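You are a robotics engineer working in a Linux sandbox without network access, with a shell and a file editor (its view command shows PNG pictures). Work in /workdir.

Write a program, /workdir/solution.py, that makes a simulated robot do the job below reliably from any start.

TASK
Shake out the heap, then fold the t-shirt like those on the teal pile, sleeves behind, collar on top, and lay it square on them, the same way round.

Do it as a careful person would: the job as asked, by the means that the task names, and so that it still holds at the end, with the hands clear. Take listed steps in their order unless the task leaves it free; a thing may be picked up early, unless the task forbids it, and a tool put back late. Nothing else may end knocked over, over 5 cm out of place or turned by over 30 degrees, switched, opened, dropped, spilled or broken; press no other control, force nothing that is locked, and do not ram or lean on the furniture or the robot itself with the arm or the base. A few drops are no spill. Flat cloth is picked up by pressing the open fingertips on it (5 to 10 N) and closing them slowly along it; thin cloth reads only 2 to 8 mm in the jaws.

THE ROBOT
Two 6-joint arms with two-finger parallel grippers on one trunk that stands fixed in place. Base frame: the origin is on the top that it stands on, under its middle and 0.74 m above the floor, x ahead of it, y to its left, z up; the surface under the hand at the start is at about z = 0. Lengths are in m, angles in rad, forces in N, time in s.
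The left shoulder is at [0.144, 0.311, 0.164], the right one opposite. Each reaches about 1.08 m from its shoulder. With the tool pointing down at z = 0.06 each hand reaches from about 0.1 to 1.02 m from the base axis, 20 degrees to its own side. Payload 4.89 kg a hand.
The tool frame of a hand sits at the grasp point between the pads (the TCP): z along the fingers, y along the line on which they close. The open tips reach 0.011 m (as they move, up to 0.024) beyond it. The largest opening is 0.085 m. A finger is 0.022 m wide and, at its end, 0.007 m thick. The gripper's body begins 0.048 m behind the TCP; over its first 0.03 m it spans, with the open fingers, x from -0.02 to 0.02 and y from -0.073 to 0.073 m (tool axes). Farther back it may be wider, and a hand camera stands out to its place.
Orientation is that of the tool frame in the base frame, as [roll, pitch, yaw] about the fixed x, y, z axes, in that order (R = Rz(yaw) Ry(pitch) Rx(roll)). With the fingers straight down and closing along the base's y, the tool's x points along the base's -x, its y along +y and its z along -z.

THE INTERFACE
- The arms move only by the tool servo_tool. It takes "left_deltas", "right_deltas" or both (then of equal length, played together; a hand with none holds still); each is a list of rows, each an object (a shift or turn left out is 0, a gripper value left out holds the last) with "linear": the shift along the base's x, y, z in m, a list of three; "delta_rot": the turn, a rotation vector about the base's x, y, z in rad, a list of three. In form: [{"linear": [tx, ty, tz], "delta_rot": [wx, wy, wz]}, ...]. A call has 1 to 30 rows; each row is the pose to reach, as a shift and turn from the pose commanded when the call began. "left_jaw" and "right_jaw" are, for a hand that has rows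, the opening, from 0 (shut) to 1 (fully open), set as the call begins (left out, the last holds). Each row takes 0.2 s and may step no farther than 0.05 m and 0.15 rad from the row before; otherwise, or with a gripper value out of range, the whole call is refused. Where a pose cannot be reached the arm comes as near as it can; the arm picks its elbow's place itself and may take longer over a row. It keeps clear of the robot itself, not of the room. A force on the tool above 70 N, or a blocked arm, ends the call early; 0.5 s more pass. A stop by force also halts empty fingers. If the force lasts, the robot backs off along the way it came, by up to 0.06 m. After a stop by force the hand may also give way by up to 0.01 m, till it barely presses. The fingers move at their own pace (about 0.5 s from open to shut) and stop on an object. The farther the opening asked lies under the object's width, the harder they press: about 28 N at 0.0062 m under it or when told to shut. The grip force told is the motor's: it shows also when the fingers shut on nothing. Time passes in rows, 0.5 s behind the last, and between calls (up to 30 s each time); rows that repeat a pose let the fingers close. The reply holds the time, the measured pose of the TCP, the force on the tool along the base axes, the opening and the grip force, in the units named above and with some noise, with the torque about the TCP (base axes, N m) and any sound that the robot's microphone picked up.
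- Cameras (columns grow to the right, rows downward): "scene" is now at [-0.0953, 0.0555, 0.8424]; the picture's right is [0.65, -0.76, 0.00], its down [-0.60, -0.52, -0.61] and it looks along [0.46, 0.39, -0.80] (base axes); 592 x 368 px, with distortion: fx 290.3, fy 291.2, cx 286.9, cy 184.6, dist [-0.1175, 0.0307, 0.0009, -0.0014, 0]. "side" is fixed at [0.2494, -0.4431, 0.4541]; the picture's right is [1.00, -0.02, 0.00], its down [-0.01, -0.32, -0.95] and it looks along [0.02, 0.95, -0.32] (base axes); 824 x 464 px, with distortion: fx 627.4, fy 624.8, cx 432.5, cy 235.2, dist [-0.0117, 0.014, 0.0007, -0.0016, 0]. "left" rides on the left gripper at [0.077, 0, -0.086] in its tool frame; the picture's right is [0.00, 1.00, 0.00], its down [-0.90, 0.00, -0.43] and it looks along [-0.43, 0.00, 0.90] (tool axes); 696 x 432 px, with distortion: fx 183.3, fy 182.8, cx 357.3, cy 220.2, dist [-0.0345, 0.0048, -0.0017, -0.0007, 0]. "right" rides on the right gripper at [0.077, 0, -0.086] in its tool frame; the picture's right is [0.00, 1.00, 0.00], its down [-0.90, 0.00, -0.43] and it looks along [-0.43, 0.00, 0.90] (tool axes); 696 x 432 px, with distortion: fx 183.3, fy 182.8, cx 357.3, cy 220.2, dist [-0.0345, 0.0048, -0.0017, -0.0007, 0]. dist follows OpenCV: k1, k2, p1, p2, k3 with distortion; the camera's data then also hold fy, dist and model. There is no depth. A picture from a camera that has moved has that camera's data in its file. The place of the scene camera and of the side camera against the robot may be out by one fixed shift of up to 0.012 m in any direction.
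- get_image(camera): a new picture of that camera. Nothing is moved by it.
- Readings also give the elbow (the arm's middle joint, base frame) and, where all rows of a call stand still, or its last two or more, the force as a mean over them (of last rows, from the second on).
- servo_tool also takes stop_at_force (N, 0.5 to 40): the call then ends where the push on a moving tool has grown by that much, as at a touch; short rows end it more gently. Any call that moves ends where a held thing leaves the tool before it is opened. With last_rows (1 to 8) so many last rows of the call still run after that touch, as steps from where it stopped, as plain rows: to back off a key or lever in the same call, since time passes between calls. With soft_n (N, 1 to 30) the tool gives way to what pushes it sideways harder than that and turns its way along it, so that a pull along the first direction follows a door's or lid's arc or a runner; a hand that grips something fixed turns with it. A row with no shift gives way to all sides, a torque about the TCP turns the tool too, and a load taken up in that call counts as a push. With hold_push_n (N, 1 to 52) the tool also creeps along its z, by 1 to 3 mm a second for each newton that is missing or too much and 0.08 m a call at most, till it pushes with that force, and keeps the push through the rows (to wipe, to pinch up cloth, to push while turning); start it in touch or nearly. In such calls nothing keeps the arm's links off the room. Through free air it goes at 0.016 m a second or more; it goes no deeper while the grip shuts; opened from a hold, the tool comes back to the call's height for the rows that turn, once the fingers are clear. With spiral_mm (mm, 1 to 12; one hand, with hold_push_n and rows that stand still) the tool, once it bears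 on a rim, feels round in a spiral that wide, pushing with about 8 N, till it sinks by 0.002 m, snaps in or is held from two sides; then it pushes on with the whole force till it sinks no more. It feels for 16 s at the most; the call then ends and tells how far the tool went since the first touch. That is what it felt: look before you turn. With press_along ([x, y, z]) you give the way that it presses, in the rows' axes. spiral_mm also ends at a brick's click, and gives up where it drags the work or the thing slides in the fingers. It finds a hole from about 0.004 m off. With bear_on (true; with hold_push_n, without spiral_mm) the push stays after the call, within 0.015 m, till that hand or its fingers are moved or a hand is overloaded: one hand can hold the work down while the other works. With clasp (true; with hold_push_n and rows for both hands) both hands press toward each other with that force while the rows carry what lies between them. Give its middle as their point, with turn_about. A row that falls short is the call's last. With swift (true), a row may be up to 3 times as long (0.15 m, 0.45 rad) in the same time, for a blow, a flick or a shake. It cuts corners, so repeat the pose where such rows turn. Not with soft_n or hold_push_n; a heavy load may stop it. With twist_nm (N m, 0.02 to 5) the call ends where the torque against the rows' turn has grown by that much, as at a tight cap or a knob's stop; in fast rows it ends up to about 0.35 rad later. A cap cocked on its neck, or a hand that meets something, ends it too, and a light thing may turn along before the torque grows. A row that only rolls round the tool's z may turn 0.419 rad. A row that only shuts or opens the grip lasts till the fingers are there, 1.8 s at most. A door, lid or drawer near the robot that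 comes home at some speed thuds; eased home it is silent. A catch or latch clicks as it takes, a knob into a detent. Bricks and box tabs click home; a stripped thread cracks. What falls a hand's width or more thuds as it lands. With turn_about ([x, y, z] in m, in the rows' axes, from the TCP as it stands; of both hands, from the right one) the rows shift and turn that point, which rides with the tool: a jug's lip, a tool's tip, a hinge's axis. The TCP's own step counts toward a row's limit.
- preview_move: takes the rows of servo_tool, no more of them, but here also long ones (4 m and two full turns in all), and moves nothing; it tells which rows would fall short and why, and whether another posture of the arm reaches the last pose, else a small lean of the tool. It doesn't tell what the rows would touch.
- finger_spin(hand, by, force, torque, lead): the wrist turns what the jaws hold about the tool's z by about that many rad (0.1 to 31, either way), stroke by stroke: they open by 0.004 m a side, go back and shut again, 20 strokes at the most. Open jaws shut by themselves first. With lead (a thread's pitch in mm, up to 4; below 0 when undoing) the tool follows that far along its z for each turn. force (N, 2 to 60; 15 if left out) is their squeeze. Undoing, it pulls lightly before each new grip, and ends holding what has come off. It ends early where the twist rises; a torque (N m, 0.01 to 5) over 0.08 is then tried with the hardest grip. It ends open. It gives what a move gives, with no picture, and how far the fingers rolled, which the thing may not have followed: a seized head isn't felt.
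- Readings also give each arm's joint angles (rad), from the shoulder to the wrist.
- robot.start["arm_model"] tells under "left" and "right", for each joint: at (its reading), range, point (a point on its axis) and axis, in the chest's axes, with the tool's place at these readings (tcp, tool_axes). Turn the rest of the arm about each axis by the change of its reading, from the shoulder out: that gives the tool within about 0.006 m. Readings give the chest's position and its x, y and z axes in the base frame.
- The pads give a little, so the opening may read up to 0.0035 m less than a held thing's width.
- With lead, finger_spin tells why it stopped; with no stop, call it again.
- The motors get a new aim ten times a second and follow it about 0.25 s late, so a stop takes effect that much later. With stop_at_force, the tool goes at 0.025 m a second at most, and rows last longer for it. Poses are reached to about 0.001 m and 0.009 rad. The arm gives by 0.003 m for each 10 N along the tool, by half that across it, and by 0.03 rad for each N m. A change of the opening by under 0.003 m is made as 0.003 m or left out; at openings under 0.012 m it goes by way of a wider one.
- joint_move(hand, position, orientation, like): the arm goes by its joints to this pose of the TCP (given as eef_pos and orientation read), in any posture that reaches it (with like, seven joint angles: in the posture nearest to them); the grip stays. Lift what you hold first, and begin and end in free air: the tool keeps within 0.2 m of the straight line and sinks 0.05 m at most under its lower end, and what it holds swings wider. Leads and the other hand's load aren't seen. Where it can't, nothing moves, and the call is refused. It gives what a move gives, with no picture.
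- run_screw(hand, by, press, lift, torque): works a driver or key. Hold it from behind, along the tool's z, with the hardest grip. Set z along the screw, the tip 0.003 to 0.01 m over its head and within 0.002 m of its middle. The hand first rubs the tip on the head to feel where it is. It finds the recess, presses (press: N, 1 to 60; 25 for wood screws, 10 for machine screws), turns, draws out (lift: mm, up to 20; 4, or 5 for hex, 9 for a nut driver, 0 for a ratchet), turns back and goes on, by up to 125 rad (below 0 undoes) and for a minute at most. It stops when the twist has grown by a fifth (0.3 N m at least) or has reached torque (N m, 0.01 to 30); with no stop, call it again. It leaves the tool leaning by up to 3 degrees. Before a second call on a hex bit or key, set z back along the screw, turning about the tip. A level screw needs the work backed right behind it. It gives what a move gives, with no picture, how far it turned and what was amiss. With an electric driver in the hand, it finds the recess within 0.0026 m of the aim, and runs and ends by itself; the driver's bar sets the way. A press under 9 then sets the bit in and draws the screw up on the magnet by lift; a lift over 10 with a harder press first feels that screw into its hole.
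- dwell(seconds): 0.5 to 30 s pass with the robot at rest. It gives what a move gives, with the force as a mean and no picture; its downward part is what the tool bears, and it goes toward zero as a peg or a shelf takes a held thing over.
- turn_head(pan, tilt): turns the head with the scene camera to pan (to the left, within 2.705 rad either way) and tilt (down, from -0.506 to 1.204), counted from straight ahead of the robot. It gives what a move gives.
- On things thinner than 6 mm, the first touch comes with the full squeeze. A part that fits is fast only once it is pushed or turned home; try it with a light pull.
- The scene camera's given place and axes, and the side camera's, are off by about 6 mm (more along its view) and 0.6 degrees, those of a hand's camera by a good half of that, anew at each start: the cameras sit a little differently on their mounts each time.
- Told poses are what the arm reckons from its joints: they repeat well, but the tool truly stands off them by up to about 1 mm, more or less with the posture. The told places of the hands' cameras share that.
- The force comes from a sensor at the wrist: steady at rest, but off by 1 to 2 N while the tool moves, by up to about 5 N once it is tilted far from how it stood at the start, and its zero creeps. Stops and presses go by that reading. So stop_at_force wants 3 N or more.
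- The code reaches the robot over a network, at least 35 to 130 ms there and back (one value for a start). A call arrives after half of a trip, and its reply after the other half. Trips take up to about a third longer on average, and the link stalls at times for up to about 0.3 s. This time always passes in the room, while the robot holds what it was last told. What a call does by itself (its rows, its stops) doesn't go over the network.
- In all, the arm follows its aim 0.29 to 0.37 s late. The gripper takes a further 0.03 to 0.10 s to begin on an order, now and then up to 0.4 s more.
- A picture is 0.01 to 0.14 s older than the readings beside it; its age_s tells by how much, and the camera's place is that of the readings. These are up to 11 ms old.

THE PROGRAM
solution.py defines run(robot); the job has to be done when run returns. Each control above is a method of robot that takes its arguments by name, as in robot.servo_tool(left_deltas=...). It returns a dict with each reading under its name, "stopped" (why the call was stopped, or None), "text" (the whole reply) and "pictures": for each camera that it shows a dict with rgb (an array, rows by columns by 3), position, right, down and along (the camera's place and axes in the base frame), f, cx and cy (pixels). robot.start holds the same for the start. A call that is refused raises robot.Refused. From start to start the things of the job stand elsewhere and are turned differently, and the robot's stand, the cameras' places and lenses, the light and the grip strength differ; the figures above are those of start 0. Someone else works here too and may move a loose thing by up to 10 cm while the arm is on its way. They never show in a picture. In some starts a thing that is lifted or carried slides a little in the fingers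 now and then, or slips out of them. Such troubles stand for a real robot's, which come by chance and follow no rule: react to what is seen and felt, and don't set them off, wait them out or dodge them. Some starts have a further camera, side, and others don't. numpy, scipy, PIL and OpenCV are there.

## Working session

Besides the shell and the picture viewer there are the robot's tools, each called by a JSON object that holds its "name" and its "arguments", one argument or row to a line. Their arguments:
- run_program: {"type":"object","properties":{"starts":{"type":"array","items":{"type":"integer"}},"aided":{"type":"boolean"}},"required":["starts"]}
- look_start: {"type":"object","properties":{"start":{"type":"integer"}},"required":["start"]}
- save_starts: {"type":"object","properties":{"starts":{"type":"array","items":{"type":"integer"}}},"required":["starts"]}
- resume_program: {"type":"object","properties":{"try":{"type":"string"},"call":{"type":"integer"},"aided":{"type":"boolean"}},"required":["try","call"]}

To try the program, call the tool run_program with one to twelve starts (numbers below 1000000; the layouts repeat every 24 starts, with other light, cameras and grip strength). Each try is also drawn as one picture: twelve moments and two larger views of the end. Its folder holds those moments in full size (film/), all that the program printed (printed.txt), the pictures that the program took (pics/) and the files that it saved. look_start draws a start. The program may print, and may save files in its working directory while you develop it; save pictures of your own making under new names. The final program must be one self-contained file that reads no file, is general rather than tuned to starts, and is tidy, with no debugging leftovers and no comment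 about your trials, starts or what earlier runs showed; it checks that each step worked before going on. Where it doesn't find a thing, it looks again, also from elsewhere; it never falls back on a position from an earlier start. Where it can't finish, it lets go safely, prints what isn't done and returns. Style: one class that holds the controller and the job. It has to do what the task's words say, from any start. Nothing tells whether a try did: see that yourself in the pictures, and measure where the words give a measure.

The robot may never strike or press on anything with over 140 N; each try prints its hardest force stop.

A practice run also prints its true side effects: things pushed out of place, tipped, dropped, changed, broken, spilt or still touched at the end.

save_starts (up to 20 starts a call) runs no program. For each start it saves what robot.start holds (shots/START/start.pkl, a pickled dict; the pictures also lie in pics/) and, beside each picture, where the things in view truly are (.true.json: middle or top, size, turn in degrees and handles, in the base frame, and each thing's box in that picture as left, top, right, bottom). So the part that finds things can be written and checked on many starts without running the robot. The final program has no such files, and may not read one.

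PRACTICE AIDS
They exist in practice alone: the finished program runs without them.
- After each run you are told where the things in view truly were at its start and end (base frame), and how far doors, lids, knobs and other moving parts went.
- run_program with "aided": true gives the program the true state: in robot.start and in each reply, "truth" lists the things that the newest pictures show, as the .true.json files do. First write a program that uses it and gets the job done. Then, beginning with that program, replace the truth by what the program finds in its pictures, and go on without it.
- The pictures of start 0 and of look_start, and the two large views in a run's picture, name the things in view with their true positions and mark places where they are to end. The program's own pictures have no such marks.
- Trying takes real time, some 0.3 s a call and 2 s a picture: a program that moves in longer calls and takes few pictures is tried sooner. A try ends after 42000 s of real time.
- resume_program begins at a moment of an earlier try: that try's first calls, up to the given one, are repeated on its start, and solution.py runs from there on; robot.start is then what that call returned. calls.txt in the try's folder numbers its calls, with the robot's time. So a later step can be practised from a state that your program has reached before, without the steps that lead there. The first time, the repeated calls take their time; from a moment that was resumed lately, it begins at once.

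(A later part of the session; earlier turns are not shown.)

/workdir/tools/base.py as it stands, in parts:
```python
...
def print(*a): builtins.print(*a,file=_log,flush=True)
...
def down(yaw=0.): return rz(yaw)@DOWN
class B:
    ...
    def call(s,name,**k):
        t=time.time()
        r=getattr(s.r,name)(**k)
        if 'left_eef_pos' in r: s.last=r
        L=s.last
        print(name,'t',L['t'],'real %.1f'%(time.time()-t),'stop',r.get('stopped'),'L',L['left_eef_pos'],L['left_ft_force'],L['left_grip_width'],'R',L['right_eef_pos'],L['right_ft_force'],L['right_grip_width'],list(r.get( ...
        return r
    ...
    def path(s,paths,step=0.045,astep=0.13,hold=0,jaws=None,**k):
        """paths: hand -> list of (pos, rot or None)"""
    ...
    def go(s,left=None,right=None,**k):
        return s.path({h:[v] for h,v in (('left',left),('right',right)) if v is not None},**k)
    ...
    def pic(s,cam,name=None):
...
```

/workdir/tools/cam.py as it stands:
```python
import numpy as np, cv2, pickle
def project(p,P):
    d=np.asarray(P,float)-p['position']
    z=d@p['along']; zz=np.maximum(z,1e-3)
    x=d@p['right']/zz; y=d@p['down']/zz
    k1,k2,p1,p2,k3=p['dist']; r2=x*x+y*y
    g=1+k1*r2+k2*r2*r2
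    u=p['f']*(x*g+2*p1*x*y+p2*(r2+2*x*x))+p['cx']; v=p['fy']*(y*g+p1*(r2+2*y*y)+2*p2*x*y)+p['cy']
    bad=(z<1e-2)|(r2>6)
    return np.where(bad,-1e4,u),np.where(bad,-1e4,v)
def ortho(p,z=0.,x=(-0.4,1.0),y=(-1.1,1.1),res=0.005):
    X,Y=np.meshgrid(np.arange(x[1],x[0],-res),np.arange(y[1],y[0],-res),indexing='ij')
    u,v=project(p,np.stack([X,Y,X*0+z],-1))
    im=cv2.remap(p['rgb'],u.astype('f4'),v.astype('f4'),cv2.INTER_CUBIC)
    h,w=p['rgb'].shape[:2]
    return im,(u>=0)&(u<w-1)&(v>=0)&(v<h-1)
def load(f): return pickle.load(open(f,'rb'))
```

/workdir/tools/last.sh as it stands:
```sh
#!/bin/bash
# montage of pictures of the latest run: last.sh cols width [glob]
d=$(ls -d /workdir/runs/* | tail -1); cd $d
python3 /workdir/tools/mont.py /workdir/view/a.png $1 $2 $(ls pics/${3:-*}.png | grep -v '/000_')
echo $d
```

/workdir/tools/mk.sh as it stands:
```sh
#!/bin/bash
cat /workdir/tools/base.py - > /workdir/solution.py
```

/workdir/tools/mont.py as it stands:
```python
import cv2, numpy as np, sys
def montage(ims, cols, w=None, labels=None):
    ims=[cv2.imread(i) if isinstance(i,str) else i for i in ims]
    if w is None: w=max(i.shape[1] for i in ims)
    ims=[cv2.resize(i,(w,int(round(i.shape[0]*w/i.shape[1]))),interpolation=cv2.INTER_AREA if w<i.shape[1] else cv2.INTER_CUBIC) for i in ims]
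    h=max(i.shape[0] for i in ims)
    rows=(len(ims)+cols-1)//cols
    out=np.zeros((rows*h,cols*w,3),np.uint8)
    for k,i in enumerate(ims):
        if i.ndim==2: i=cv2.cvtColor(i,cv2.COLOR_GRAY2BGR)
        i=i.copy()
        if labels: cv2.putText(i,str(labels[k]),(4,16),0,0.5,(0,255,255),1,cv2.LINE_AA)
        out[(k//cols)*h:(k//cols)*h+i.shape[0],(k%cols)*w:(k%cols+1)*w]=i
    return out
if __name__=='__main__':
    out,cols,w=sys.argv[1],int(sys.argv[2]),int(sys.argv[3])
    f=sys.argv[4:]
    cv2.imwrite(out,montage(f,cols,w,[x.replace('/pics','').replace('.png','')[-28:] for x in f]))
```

View /workdir/view/a.png

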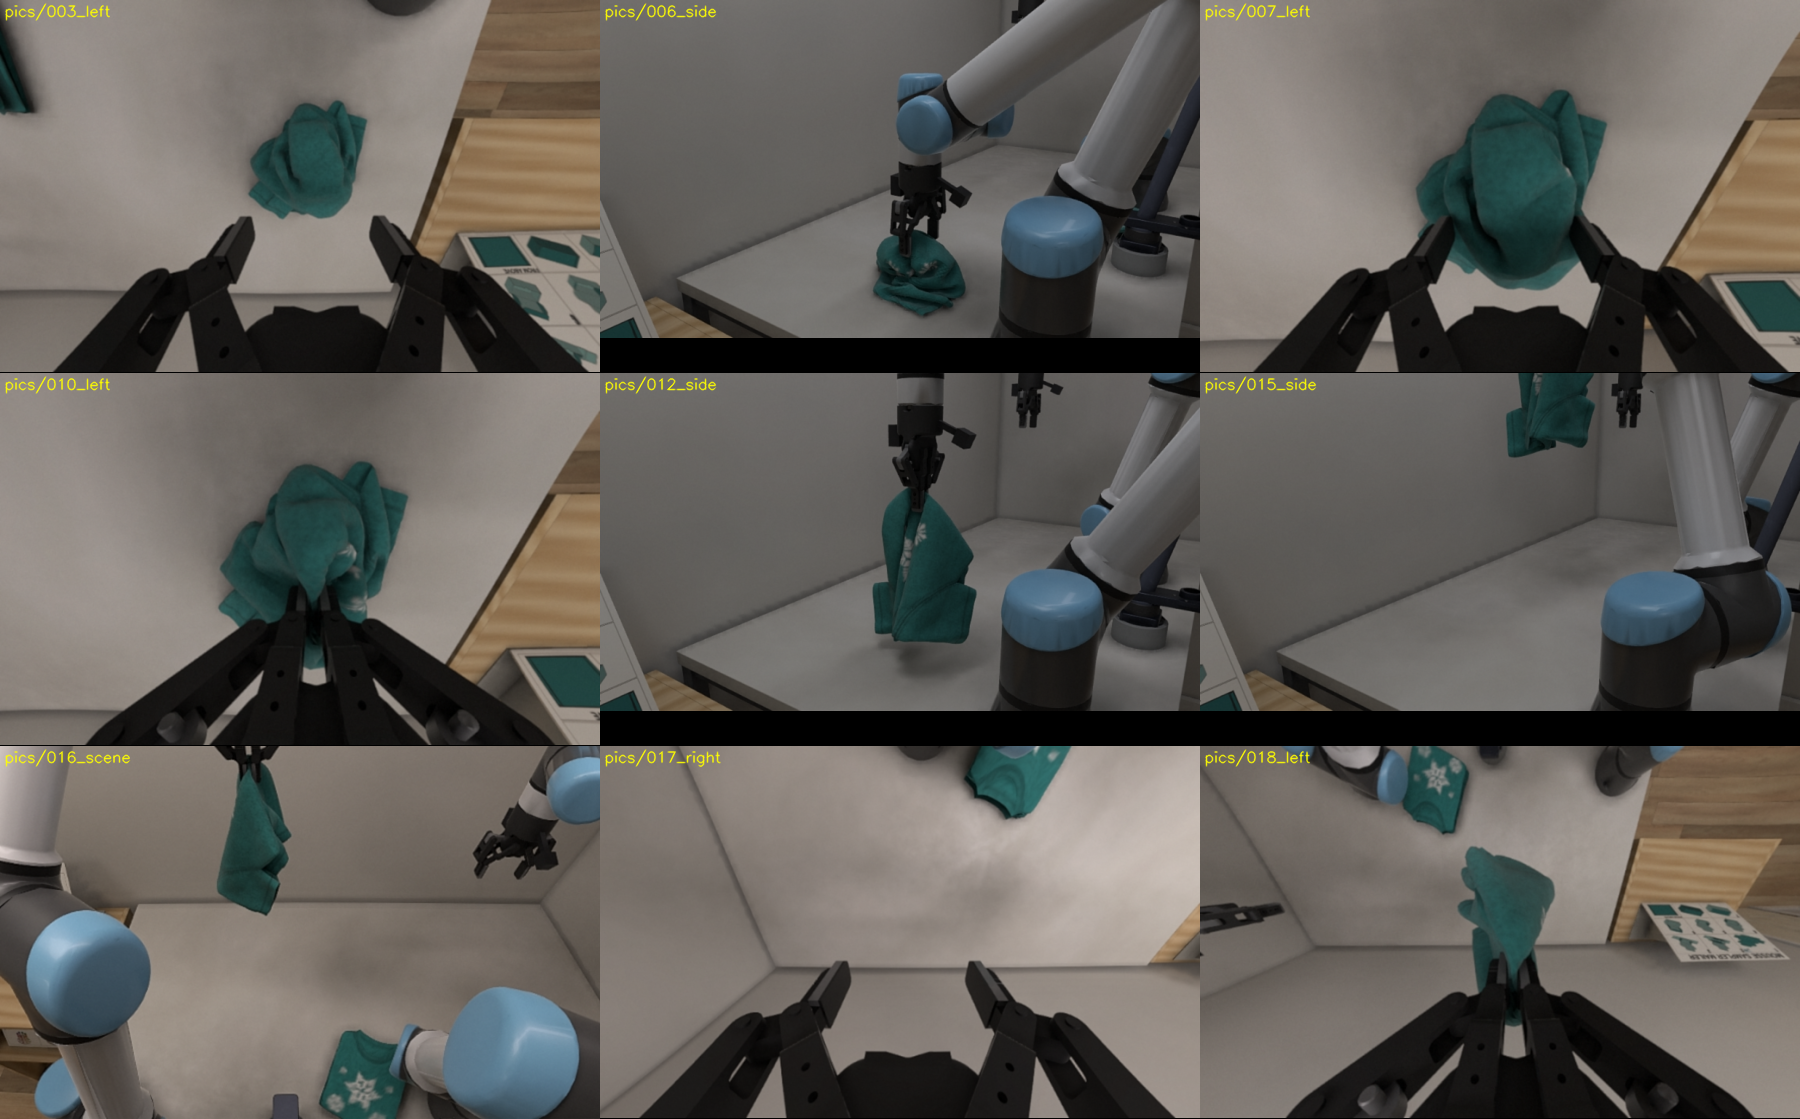

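```bash
cd /workdir; cat > tools/ov.py <<'E'
import sys; sys.path.insert(0,'/workdir/tools')
from cam import *; from mont import montage
def marks(im,tr,f):
    for t in tr or []:
        if 'neck' in t:
            for k,q in enumerate(t['own_corners']+[t['neck']]):
                u,v=f(np.array(q)); c=[(0,0,255),(0,128,255),(255,0,0),(255,0,255),(0,255,255)][k]
                cv2.circle(im,(int(u),int(v)),4,c,1,cv2.LINE_AA)
def raw(f,s=1,mk=True):
    p,tr=load(f); im=cv2.resize(p['rgb'][...,::-1].copy(),None,fx=s,fy=s,interpolation=cv2.INTER_CUBIC)
    if mk: marks(im,tr,lambda q:[(a+.5)*s for a in project(p,q)])
    return im
def crop(f,size=500,pad=0.15,gain=1.3,mk=True):
    p,tr=load(f); rgb=p['rgb'].astype('f4')
    m=(rgb[...,1]-rgb[...,0]>0.25*rgb[...,1]+5)&(rgb[...,1]>0.85*rgb[...,2])
    n,l,st,_=cv2.connectedComponentsWithStats(m.astype('u1'))
    if n<2: return raw(f)
    k=1+st[1:,4].argmax(); x,y,w,h=st[k,:4]; r=max(w,h)*(0.5+pad); cx,cy=x+w/2,y+h/2; s=size/2/r
    M=np.array([[s,0,-(cx-r)*s],[0,s,-(cy-r)*s]])
    im=cv2.warpAffine(np.clip(rgb[...,::-1]*gain,0,255).astype('u1'),M,(size,size),flags=cv2.INTER_CUBIC)
    if mk: marks(im,tr,lambda q:M@np.r_[project(p,q),1])
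    return im
def top(f,x=(0.0,0.7),y=(-0.45,0.45),res=0.0015,z=0.004,gain=1.3,mk=True):
    p,tr=load(f); im,ok=ortho(p,z,x,y,res); im=np.clip(im[...,::-1]*gain,0,255).astype('u1').copy()
    for a in np.arange(-0.3,1,0.1):
        for b in np.arange(-1,1.1,0.1): cv2.circle(im,(int(round((y[1]-b)/res)),int(round((x[1]-a)/res))),1,(0,0,255),-1)
    def g(q):
        return (y[1]-q[1])/res,(x[1]-q[0])/res
    if mk: marks(im,tr,g)
    return im
E
python3 - <<'E'
import sys; sys.path.insert(0,'/workdir/tools')
from ov import *
d='/workdir/runs/008_start20/'
cv2.imwrite('/workdir/view/a.png',montage([crop(d+f,600,gain=1.8) for f in('00_left.pkl','04_side.pkl','06_scene.pkl')],3))
E
```

```text
(no output)
```

View /workdir/view/a.png

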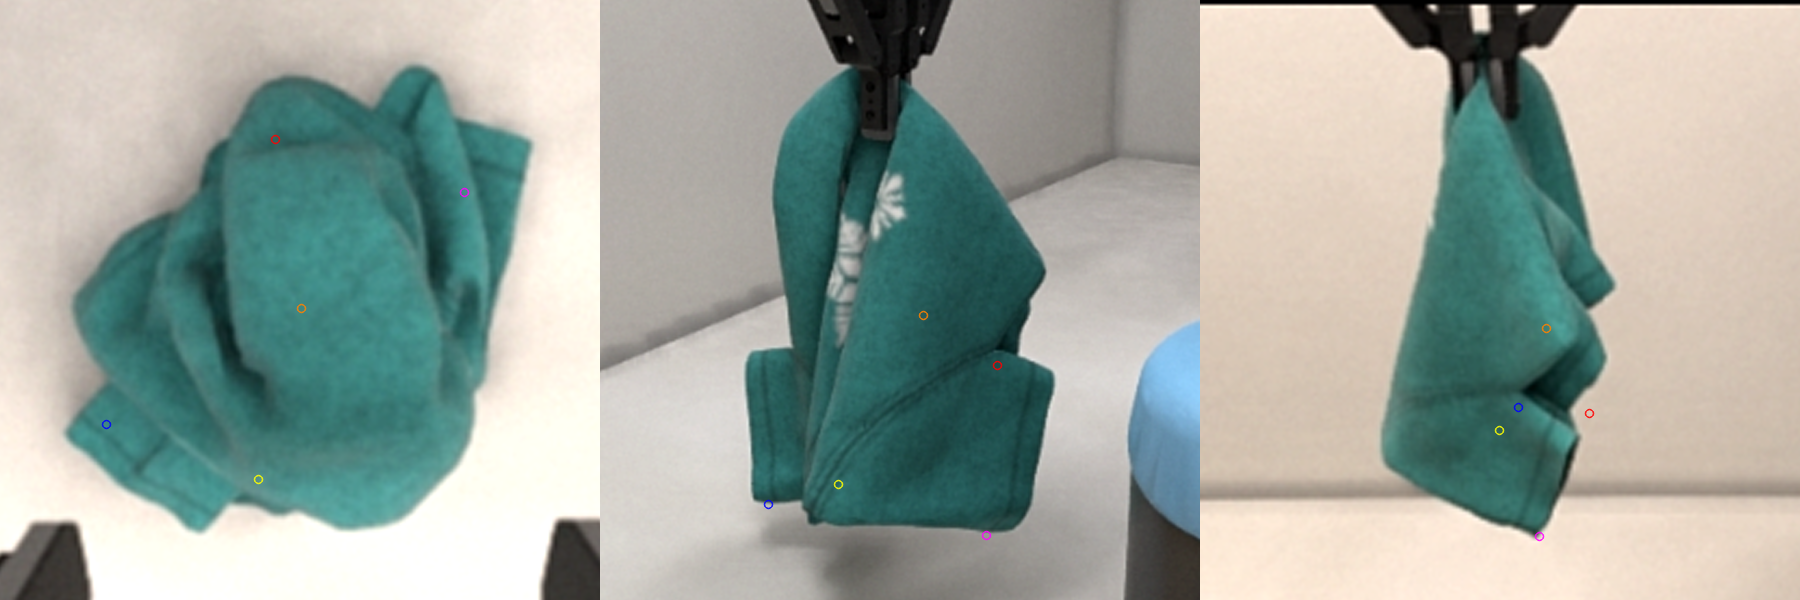

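```bash
cd /workdir; cat >> tools/base.py <<'E'
    def shirt(s):
        for cam in ('scene','left','right','side'):
            for t in s.r.get_image(camera=cam).get('truth',[]):
                if 'neck' in t: return t
    def pinch(s,hs,push=7.,n=1):
        kw={}
        for h in hs: kw[h+'_deltas']=[{}]*n; kw[h+'_jaw']=0.
        r=s.call('servo_tool',hold_push_n=push,**kw); print(r['text'][-400:]); return r
E
tools/mk.sh <<'E'
def run(robot):
    b=B(robot)
    b.call('turn_head',pan=0.0,tilt=0.95)
    t=b.shirt(); c=np.array(t['own_corners']); m=np.array(t['centre'])
    p=c[2]; q=c[3]
    b.go(left=([0.42,0.45,0.35],down()),right=([p[0],p[1],0.15],down()),jaws={'right':0.45})
    b.go(right=([p[0],p[1],0.032],down()))
    b.pic('right')
    r=b.go(right=([p[0],p[1],0.0],None),stop_at_force=5)
    b.pic('right')
    b.pinch(['right'])
    b.pic('right')
    b.go(right=([p[0],p[1]-0.15,0.15],down()),left=([q[0],q[1],0.2],down()),jaws={'left':0.45})
    b.pic('left'); b.pic('right')
    q=np.array(b.shirt()['own_corners'][3])
    b.go(left=([q[0],q[1],0.035],down()))
    r=b.go(left=([q[0],q[1],0.0],None),stop_at_force=5)
    b.pinch(['left'])
    b.pic('left')
    b.go(left=([0.42,0.25,0.55],down()),right=([0.42,-0.15,0.55],down()))
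    b.pic('scene'); b.pic('side')
    b.go(left=([0.42,0.29,0.55],down()),right=([0.42,-0.17,0.55],down()))
    b.pic('scene')
E
```

```text
(no output)
```

{"name": "run_program", "arguments": {
  "starts": [20,12,10],
  "aided": true
}}

```text
start 20: the program ran to its end; ended at 20 s after 22 calls; force stops 0; side effects: snow tee is still touched; picture: runs/009_start20/film.png
truly, at the start (base frame, m): snowflake t-shirt middle [0.339, 0.298, 0.032], its own corners (two of the hem, then the upper outer ends) [[0.26, 0.29, 0.001], [0.333, 0.301, 0.001], [0.393, 0.201, 0.001], [0.281, 0.372, 0.001]], the middle of its top edge [0.424, 0.278, 0.005], 21% lying open; mailer leaflet middle [0.618, 0.88, 0.113], turned -90.0 degrees
truly, at the end (base frame, m): snowflake t-shirt middle [0.416, 0.061, 0.442], its own corners (two of the hem, then the upper outer ends) [[0.415, 0.199, 0.243], [0.402, -0.096, 0.258], [0.424, -0.169, 0.525], [0.423, 0.29, 0.525]], the middle of its top edge [0.423, 0.06, 0.45], 17% lying open

start 12: the program ran to its end; ended at 20 s after 22 calls; force stops 0; side effects: snow tee is still touched; picture: runs/009_start12/film.png
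truly, at the start (base frame, m): snowflake t-shirt middle [0.321, 0.225, 0.032], its own corners (two of the hem, then the upper outer ends) [[0.242, 0.224, 0.001], [0.315, 0.229, 0.001], [0.366, 0.124, 0.001], [0.27, 0.305, 0.001]], the middle of its top edge [0.404, 0.198, 0.005], 21% lying open
truly, at the end (base frame, m): snowflake t-shirt middle [0.416, 0.063, 0.447], its own corners (two of the hem, then the upper outer ends) [[0.408, 0.205, 0.252], [0.407, -0.087, 0.263], [0.421, -0.175, 0.518], [0.416, 0.29, 0.525]], the middle of its top edge [0.425, 0.062, 0.452], 18% lying open

start 10: the program ran to its end; ended at 23 s after 22 calls; force stops 0; side effects: snow tee is still touched; picture: runs/009_start10/film.png
truly, at the start (base frame, m): snowflake t-shirt middle [0.307, 0.222, 0.032], its own corners (two of the hem, then the upper outer ends) [[0.229, 0.207, 0.001], [0.3, 0.224, 0.001], [0.369, 0.13, 0.001], [0.242, 0.291, 0.001]], the middle of its top edge [0.393, 0.21, 0.005], 21% lying open; mailer leaflet middle [0.619, 0.88, 0.113], turned -90.0 degrees
truly, at the end (base frame, m): snowflake t-shirt middle [0.419, 0.05, 0.428], its own corners (two of the hem, then the upper outer ends) [[0.427, 0.18, 0.218], [0.406, -0.117, 0.249], [0.422, -0.169, 0.529], [0.425, 0.29, 0.503]], the middle of its top edge [0.43, 0.052, 0.45], 17% lying open
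```

```bash
cd /workdir; tools/last.sh 3 600; grep -v centre $(ls -d runs/* | tail -1)/log.txt | cut -c1-230; ls -l --time-style=full-iso runs/009*/log.txt
```

```text
/workdir/runs/009_start20
turn_head t 1.5 real 0.9 stop None L [0.4274, 0.5753, 0.3249] [-0.4, 0.0, 0.2] 0.0851 R [0.3884, 0.0033, 0.348] [0.0, -0.1, 0.0] 0.0851 []
servo_tool t 3.7 real 1.3 stop None L [0.4196, 0.4501, 0.3498] [-0.1, 0.7, 0.5] 0.0851 R [0.3929, 0.2007, 0.1497] [0.0, -0.4, 0.1] 0.0384 []
servo_tool t 5.1 real 3.8 stop None L [0.4197, 0.4502, 0.3498] [-0.2, 0.7, 0.1] 0.0851 R [0.3931, 0.2011, 0.0321] [0.0, 0.2, -0.2] 0.0384 []
pic 00_right real 1.3
servo_tool t 6.4 real 9.7 stop stopped in row 1 (right hand): the force on the tool changed by as much as was asked; the commanded pose now lies on the row's line, as far along as the tool got L [0.4197, 0.4502, 0.3498] [-0.3, 0.8
pic 01_right real 1.1
servo_tool t 8.1 real 16.4 stop None L [0.4197, 0.4502, 0.3498] [-0.2, 0.7, 0.0] 0.0851 R [0.3938, 0.2018, 0.0285] [-0.5, 1.2, 5.9] 0.0029 []
2, 5.9]
right_torque: [0.03, -0.03, 0.01]
right_grip_width: 0.0029
right_grasp_force: 26.9
right_joint angles: [0.887, 0.684, 0.0, 1.492, 2.187, 1.569, 0.885]
right_elbow: [0.224, -0.207, 0.493]
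right joints allow a turn about the tool's z of: [2.094, -3.84]
chest position: [0.0002, -0.0001, 0.1642]
chest axes: [[1.0, 0.0, 0.0001], [0.0, 1.0, 0.0], [-0.0001, 0.0, 1.0]]
head pan, tilt: [0.0, 0.949]
pic 02_right real 1.6
servo_tool t 9.8 real 19.0 stop None L [0.2812, 0.3716, 0.1997] [-0.1, 0.5, 0.6] 0.0384 R [0.3923, 0.0501, 0.1469] [0.1, 0.6, -0.7] 0.0029 []
pic 03_left real 1.3
pic 04_right real 1.4
servo_tool t 11.6 real 12.1 stop None L [0.3071, 0.3663, 0.0356] [0.0, 0.6, -0.3] 0.0384 R [0.3922, 0.0503, 0.1468] [0.4, 0.5, -0.5] 0.0029 []
servo_tool t 12.9 real 12.2 stop stopped in row 1 (left hand): the force on the tool changed by as much as was asked; the commanded pose now lies on the row's line, as far along as the tool got L [0.3084, 0.3664, 0.0248] [-0.7, 0.
servo_tool t 15.0 real 26.3 stop None L [0.3086, 0.3659, 0.0259] [-1.2, -0.3, 9.4] 0.0036 R [0.3923, 0.0503, 0.1467] [0.6, 0.7, -0.8] 0.0029 []
-0.8]
right_torque: [-0.09, 0.08, 0.01]
right_grip_width: 0.0029
right_grasp_force: 27.0
right_joint angles: [0.721, 0.274, 0.0, 1.784, 2.053, 1.571, 0.726]
right_elbow: [0.1418, -0.3389, 0.573]
left joints allow a turn about the tool's z of: [2.618, -3.316]
chest position: [0.0002, -0.0001, 0.1642]
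chest axes: [[1.0, 0.0, 0.0], [0.0, 1.0, 0.0001], [0.0, -0.0001, 1.0]]
head pan, tilt: [0.0, 0.949]
pic 05_left real 1.6
servo_tool t 18.4 real 37.8 stop None L [0.4189, 0.2504, 0.5473] [-0.2, 0.0, -0.4] 0.0036 R [0.4196, -0.1501, 0.5498] [0.0, 0.7, -1.0] 0.0029 []
pic 06_scene real 1.1
pic 07_side real 1.6
servo_tool t 19.5 real 10.4 stop None L [0.4202, 0.2898, 0.5504] [0.0, -1.0, 0.0] 0.0036 R [0.4205, -0.1695, 0.5503] [-0.1, 1.5, -0.5] 0.0029 []
pic 08_scene real 1.4
-rw-r--r-- 1 agent agent 5548 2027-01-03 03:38:40.188225616 +0000 runs/009_start10/log.txt
-rw-r--r-- 1 agent agent 5724 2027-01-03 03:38:31.163500384 +0000 runs/009_start12/log.txt
-rw-r--r-- 1 agent agent 5732 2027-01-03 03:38:17.914566663 +0000 runs/009_start20/log.txt
```

View /workdir/view/a.png

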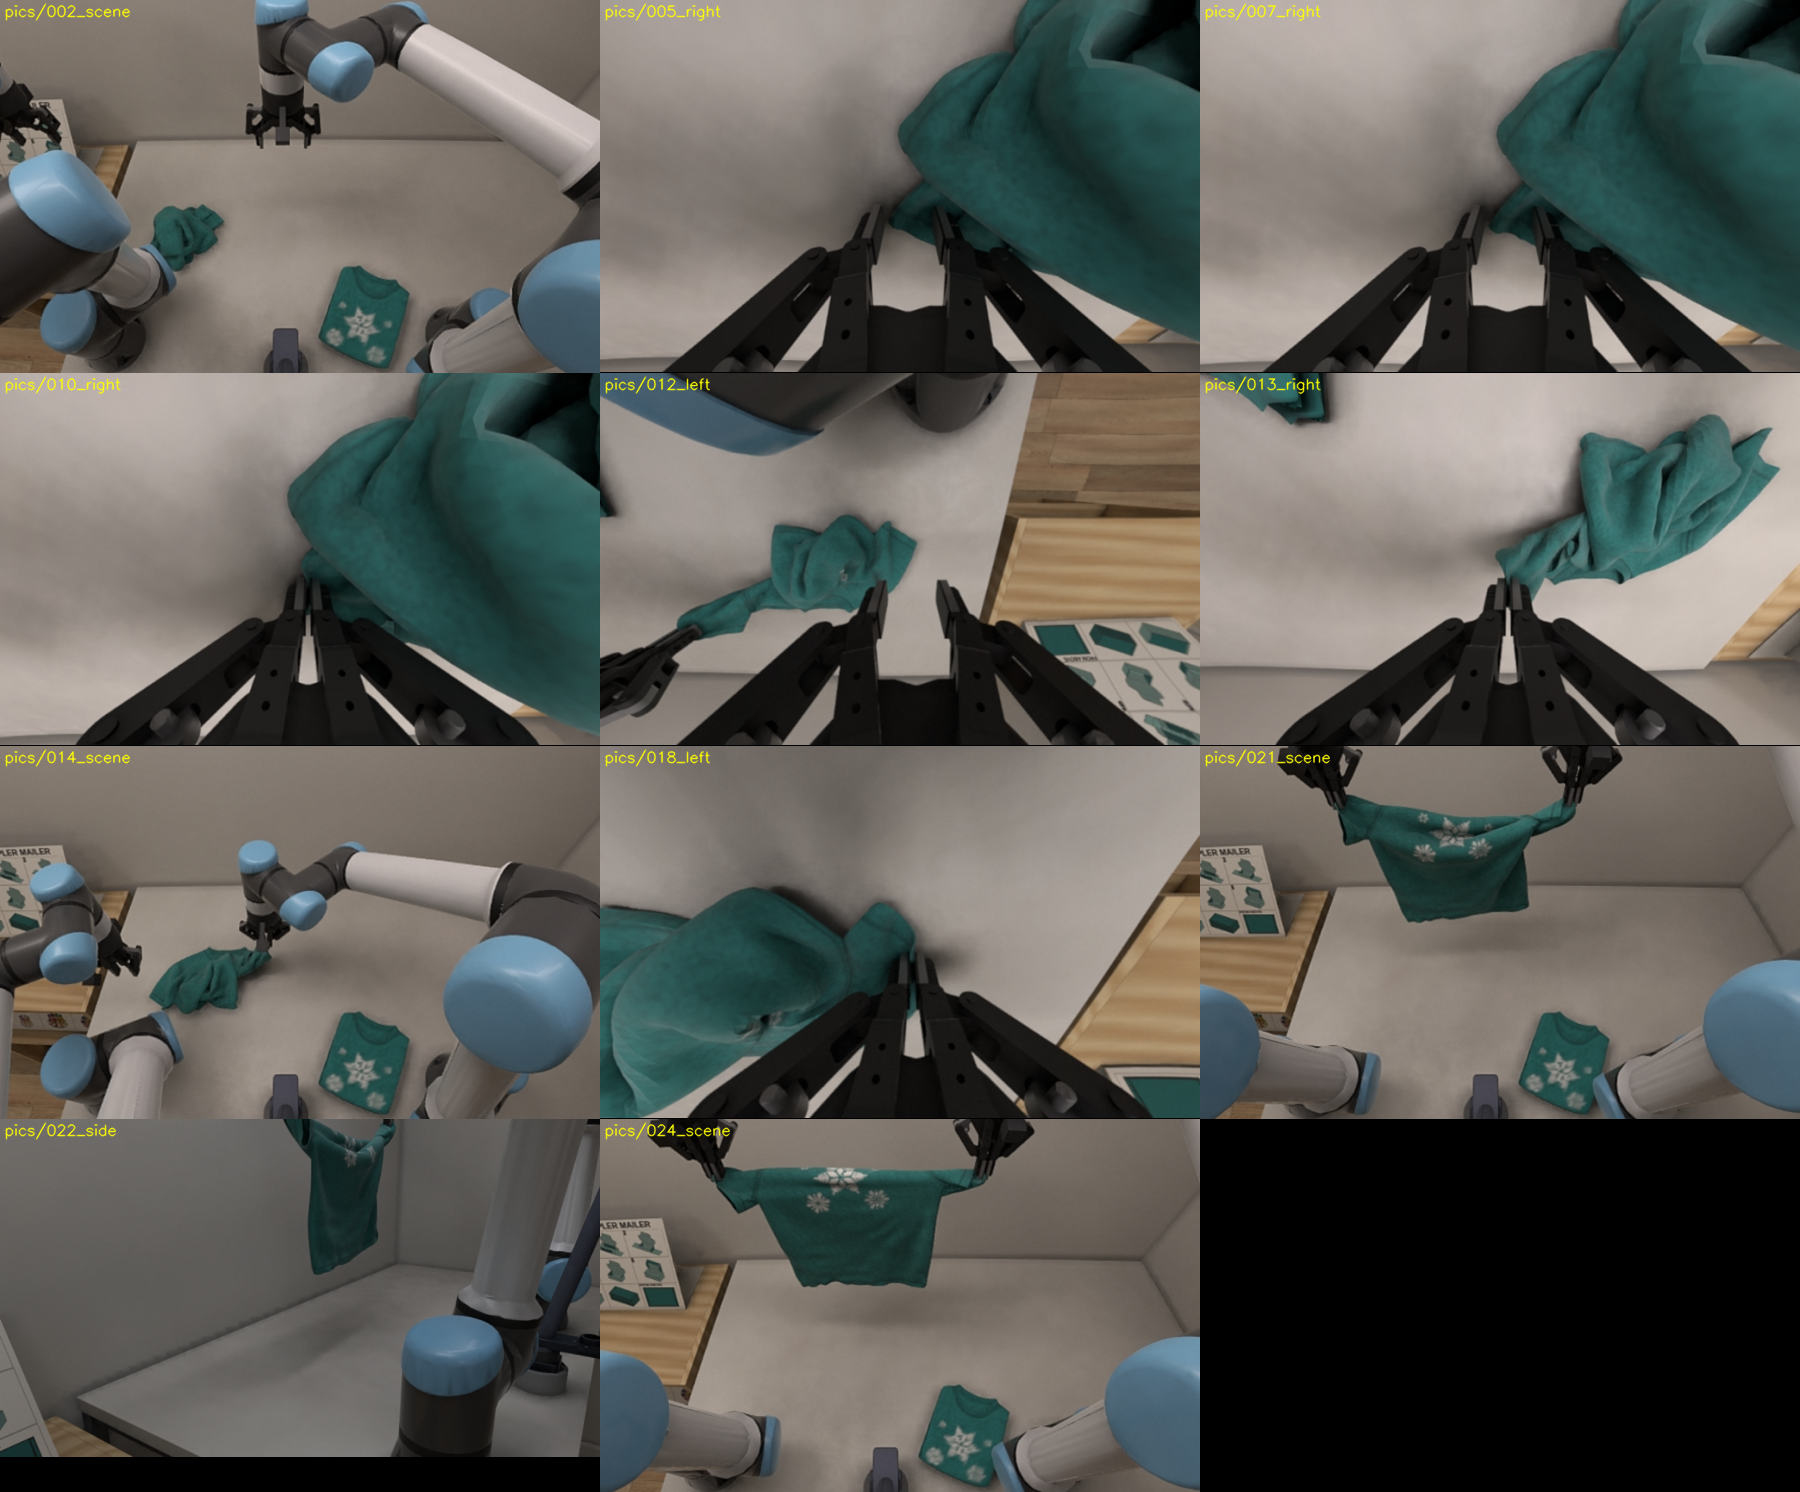

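```bash
cd /workdir; tools/mk.sh <<'E'
def run(robot):
    b=B(robot)
    def two(x,z,w=0.235,y=0.08): return ([x,y+w,z],None),([x,y-w,z],None)
    def seq(l):
        a=[two(*q) for q in l]; return {'left':[q[0] for q in a],'right':[q[1] for q in a]}
    b.path(seq([(0.56,0.36),(0.56,0.30),(0.46,0.18),(0.30,0.06)]))
    b.pic('scene')
    b.path(seq([(0.24,0.035)]))
    b.path(seq([(0.24,0.04),(0.26,0.2),(0.42,0.4,0.45,0.)]),jaws={'left':0.4,'right':0.4})
    b.call('turn_head',pan=0.0,tilt=1.05)
    b.pic('scene')
    b.go(left=([0.33,0.08,0.3],down()))
    b.pic('left')
E
```

```text
(no output)
```

{"name": "resume_program", "arguments": {
  "try": "009_start20",
  "call": 22,
  "aided": true
}}

```text
start 20: the program ran to its end; ended at 30 s after 8 calls; force stops 0; side effects: snow pile is still touched; snow tee is still touched; picture: runs/010_start20/film.png
truly, at the start (base frame, m): snowflake t-shirt middle [0.339, 0.298, 0.032], its own corners (two of the hem, then the upper outer ends) [[0.26, 0.29, 0.001], [0.333, 0.301, 0.001], [0.393, 0.201, 0.001], [0.281, 0.372, 0.001]], the middle of its top edge [0.424, 0.278, 0.005], 21% lying open; mailer leaflet middle [0.618, 0.88, 0.113], turned -90.0 degrees
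truly, at the end (base frame, m): snowflake t-shirt middle [0.319, 0.073, 0.007], its own corners (two of the hem, then the upper outer ends) [[0.512, 0.215, 0.002], [0.491, -0.09, 0.005], [0.254, -0.148, 0.013], [0.275, 0.302, 0.001]], the middle of its top edge [0.326, 0.065, 0.006], 65% lying open; folded teal t-shirt middle [0.11, -0.204, 0.01], turned -116.0 degrees; folded teal t-shirt middle [0.104, -0.207, 0.031], turned -115.0 degrees
```

```bash
cd /workdir; d=$(ls -d runs/* | tail -1); cat $d/log.txt | cut -c1-330; python3 - <<E
import sys; sys.path.insert(0,'/workdir/tools')
from ov import *
d='$d/'
cv2.imwrite('/workdir/view/a.png',montage([raw(d+'00_scene.pkl'),top(d+'01_scene.pkl',x=(0.1,0.75),y=(-0.3,0.45)),top(d+'02_left.pkl',x=(0.1,0.75),y=(-0.3,0.45))],3,600))
E
```

```text
servo_tool t 23.7 real 47.1 stop None L [0.3, 0.3151, 0.0599] [-0.1, -2.5, -0.1] 0.0036 R [0.2994, -0.1555, 0.0599] [0.4, 3.0, 0.1] 0.0029 []
pic 00_scene real 1.2
     {'centre': [0.36, 0.08, 0.016], 'corners': [[0.282, 0.314, 0.041], [0.281, -0.155, 0.038], [0.529, -0.082, 0.005], [0.543, 0.224, 0.002]], 'top_z': 0.057, 'own_corners': [[0.543, 0.224, 0.002], [0.529, -0.082, 0.005], [0.303, -0.156, 0.035], [0.304, 0.315, 0.035]], 'lies_open': 0.6, 'neck': [0.355, 0.074, 0.006]}
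servo_tool t 24.9 real 13.6 stop None L [0.2679, 0.3146, 0.0471] [0.0, -1.7, 0.1] 0.0036 R [0.2437, -0.1537, 0.0399] [6.2, 2.8, 11.9] 0.0029 []
servo_tool t 25.9 real 10.6 stop None L [0.2668, 0.3156, 0.0472] [-0.2, 0.6, 0.0] 0.0336 R [0.2382, -0.1558, 0.0367] [3.5, -0.5, 5.8] 0.0352 []
turn_head t 27.0 real 7.1 stop None L [0.2669, 0.3155, 0.0472] [-0.1, 0.2, -0.2] 0.0336 R [0.2382, -0.1558, 0.0367] [3.3, -0.5, 5.8] 0.0352 []
pic 01_scene real 1.1
     {'centre': [0.319, 0.073, 0.007], 'corners': [[0.23, -0.151, 0.007], [0.491, -0.09, 0.005], [0.512, 0.215, 0.002], [0.25, 0.309, 0.008]], 'top_z': 0.034, 'own_corners': [[0.512, 0.215, 0.002], [0.491, -0.09, 0.005], [0.254, -0.148, 0.013], [0.275, 0.302, 0.001]], 'lies_open': 0.65, 'neck': [0.326, 0.065, 0.006]}
servo_tool t 29.4 real 16.6 stop None L [0.3295, 0.0791, 0.2995] [-0.3, 0.8, 0.1] 0.0336 R [0.238, -0.1559, 0.0366] [2.7, 0.2, 5.9] 0.0352 []
pic 02_left real 1.2
     {'centre': [0.319, 0.073, 0.007], 'corners': [[0.23, -0.151, 0.006], [0.491, -0.09, 0.005], [0.512, 0.215, 0.002], [0.25, 0.309, 0.008]], 'top_z': 0.034, 'own_corners': [[0.512, 0.215, 0.002], [0.491, -0.09, 0.005], [0.254, -0.148, 0.013], [0.275, 0.302, 0.001]], 'lies_open': 0.65, 'neck': [0.326, 0.065, 0.006]}
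```

View /workdir/view/a.png

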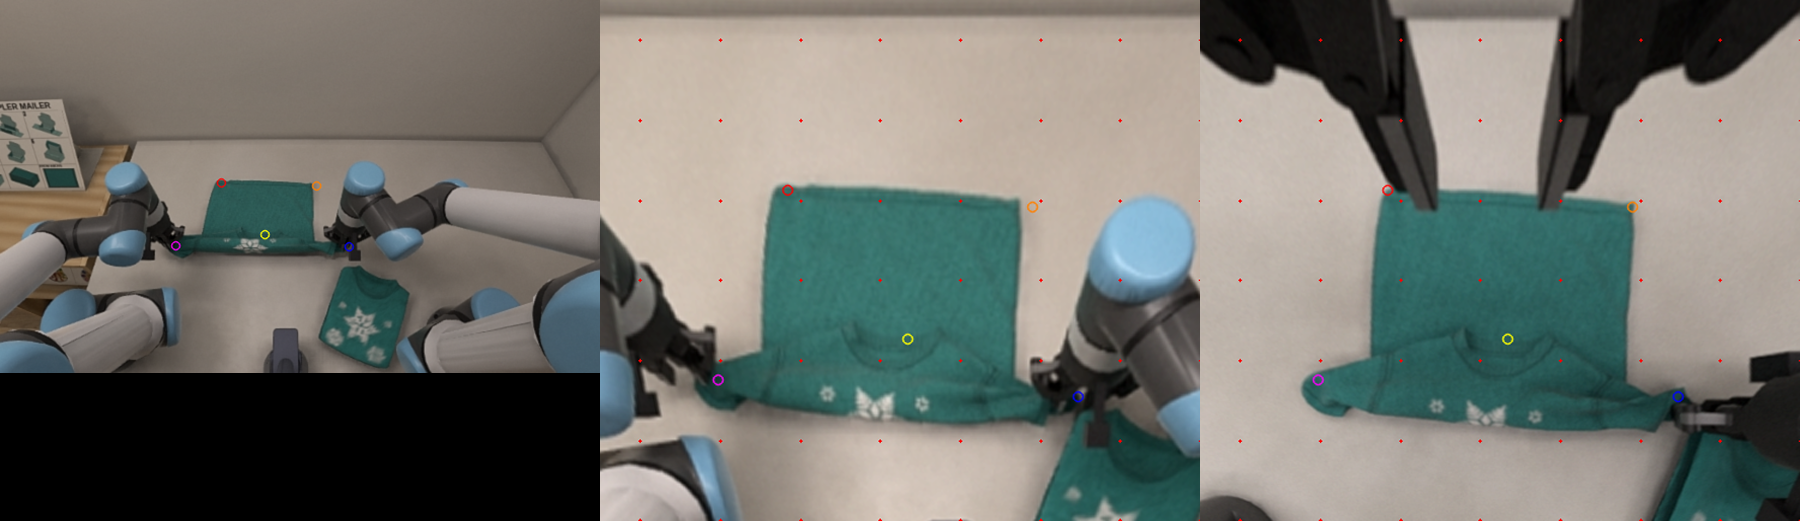

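```bash
cd /workdir; tail -5 runs/010_start20/calls.txt; python3 - <<'E'
s=open('tools/base.py').read()
s=s.replace("; print(r['text'][-400:]); return r","; return r").replace("'stop',r.get('stopped')","'stop',(r.get('stopped') or '')[:60]")
open('tools/base.py','w').write(s)
E
tools/mk.sh <<'E'
def run(robot):
    b=B(robot)
    b.go(right=([0.26,-0.15,0.15],None))
    b.go(left=([0.50,0.21,0.12],down()),right=([0.478,-0.075,0.12],down()),jaws={'left':0.5,'right':0.5})
    b.go(left=([0.50,0.21,0.03],down()),right=([0.478,-0.075,0.03],down()))
    b.pic('left'); b.pic('right')
    b.pinch(['left','right'])
    b.pic('left'); b.pic('right')
    def two(x,z,w=0.143,y=0.14): return ([x,y+w,z],None),([x,y-w,z],None)
    def seq(l):
        a=[two(*q) for q in l]; return {'left':[q[0] for q in a],'right':[q[1] for q in a]}
    b.path(seq([(0.45,0.25,0.143,0.08),(0.36,0.52)]))
    b.pic('scene'); b.pic('side')
    b.path(seq([(0.36,0.62),(0.36,0.62),(0.36,0.50),(0.36,0.50),(0.36,0.62),(0.36,0.62),(0.36,0.50),(0.36,0.50)]),step=0.14,swift=True)
    b.pic('scene'); b.pic('side')
    b.path(seq([(0.2,0.52),(0.2,0.46),(0.33,0.30),(0.50,0.12),(0.62,0.035)]))
    b.path(seq([(0.62,0.035),(0.62,0.04),(0.58,0.2),(0.42,0.4,0.45,0.)]),jaws={'left':0.4,'right':0.4})
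    b.pic('scene')
    b.go(left=([0.33,0.14,0.35],down()),jaws={'left':1.})
    b.pic('left')
E
cat > tools/show.py <<'E'
import sys,glob,os; sys.path.insert(0,'/workdir/tools')
from ov import *
# show.py dir cols width spec...   spec = r:name | c:name | t:name
d=sys.argv[1]
if d=='last': d=sorted(glob.glob('/workdir/runs/*'))[-1]
elif not os.path.isdir(d): d=glob.glob('/workdir/runs/'+d+'*')[0]
ims=[];lab=[]
X=eval(os.environ.get('X','(0.05,0.75)')); Y=eval(os.environ.get('Y','(-0.35,0.5)'))
for s in sys.argv[4:]:
    k,n=s.split(':')
    for f in sorted(glob.glob(d+'/'+n+'*.pkl')):
        ims.append({'r':raw,'c':crop,'t':lambda f:top(f,x=X,y=Y,res=(Y[1]-Y[0])/int(sys.argv[3]))}[k](f)); lab.append(os.path.basename(f)[:-4])
cv2.imwrite('/workdir/view/a.png',montage(ims,int(sys.argv[2]),int(sys.argv[3]),lab))
E
```

```text
26 25.9 s servo_tool
27 27.0 s turn_head
28 27.1 s get_image
29 29.4 s servo_tool
30 29.5 s get_image
```

{"name": "resume_program", "arguments": {
  "try": "010_start20",
  "call": 30,
  "aided": true
}}

```text
start 20: the program ran to its end; ended at 56 s after 19 calls; force stops 0; side effects: none; picture: runs/011_start20/film.png
truly, at the start (base frame, m): snowflake t-shirt middle [0.339, 0.298, 0.032], its own corners (two of the hem, then the upper outer ends) [[0.26, 0.29, 0.001], [0.333, 0.301, 0.001], [0.393, 0.201, 0.001], [0.281, 0.372, 0.001]], the middle of its top edge [0.424, 0.278, 0.005], 21% lying open; mailer leaflet middle [0.618, 0.88, 0.113], turned -90.0 degrees
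truly, at the end (base frame, m): snowflake t-shirt middle [0.407, 0.13, 0.005], its own corners (two of the hem, then the upper outer ends) [[0.63, 0.289, 0.002], [0.636, -0.018, 0.007], [0.328, -0.027, 0.006], [0.319, 0.322, 0.001]], the middle of its top edge [0.211, 0.118, 0.002], 93% lying open
```

```bash
cd /workdir; d=$(ls -d runs/* | tail -1); cat $d/log.txt | grep -v centre| cut -c1-200; python3 tools/show.py last 4 480 r:0[0-7] t:0[89]
```

```text
servo_tool t 30.8 real 15.2 stop  L [0.3296, 0.0797, 0.2994] [-0.3, 1.2, 0.1] 0.0336 R [0.2585, -0.1501, 0.1484] [0.1, 0.1, -0.4] 0.0336 []
servo_tool t 33.0 real 2.1 stop  L [0.5001, 0.2102, 0.12] [-0.3, 0.8, 0.4] 0.0428 R [0.4786, -0.075, 0.1199] [-0.3, 0.2, -0.1] 0.0428 []
servo_tool t 34.3 real 4.4 stop  L [0.4998, 0.2101, 0.0299] [-0.3, 0.7, 0.2] 0.0428 R [0.4778, -0.0749, 0.0304] [0.3, 0.3, 0.3] 0.0428 []
pic 00_left real 1.3
pic 01_right real 1.5
servo_tool t 36.4 real 28.5 stop  L [0.5002, 0.2098, 0.0266] [-1.2, 0.4, 6.3] 0.0021 R [0.4785, -0.0745, 0.028] [-1.0, 0.0, 5.9] 0.0025 []
pic 02_left real 1.9
pic 03_right real 1.9
servo_tool t 39.9 real 41.7 stop  L [0.3594, 0.2832, 0.5178] [-0.6, -0.5, -0.8] 0.0021 R [0.3587, -0.0038, 0.5169] [0.3, 1.0, -0.6] 0.0025 []
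pic 04_scene real 0.9
pic 05_side real 1.5
servo_tool t 43.3 real 37.5 stop  L [0.3601, 0.2827, 0.4999] [-0.1, 0.4, -0.3] 0.0021 R [0.3599, -0.0025, 0.5002] [0.3, 0.5, -0.2] 0.0025 []
pic 06_scene real 1.3
pic 07_side real 1.3
servo_tool t 48.4 real 65.7 stop  L [0.6199, 0.283, 0.0351] [-0.3, 0.0, 1.0] 0.0021 R [0.6203, -0.003, 0.0353] [-0.1, 0.8, 0.0] 0.0025 []
servo_tool t 53.9 real 14.1 stop  L [0.4204, 0.4501, 0.3996] [0.1, -0.1, -0.4] 0.034 R [0.4214, -0.4507, 0.3998] [0.1, 0.1, -0.1] 0.0336 []
pic 08_scene real 0.7
servo_tool t 56.3 real 1.6 stop  L [0.3297, 0.14, 0.3504] [-0.3, 1.0, -0.1] 0.0851 R [0.4213, -0.4507, 0.3998] [0.2, 0.2, -0.1] 0.0336 []
pic 09_left real 0.6
```

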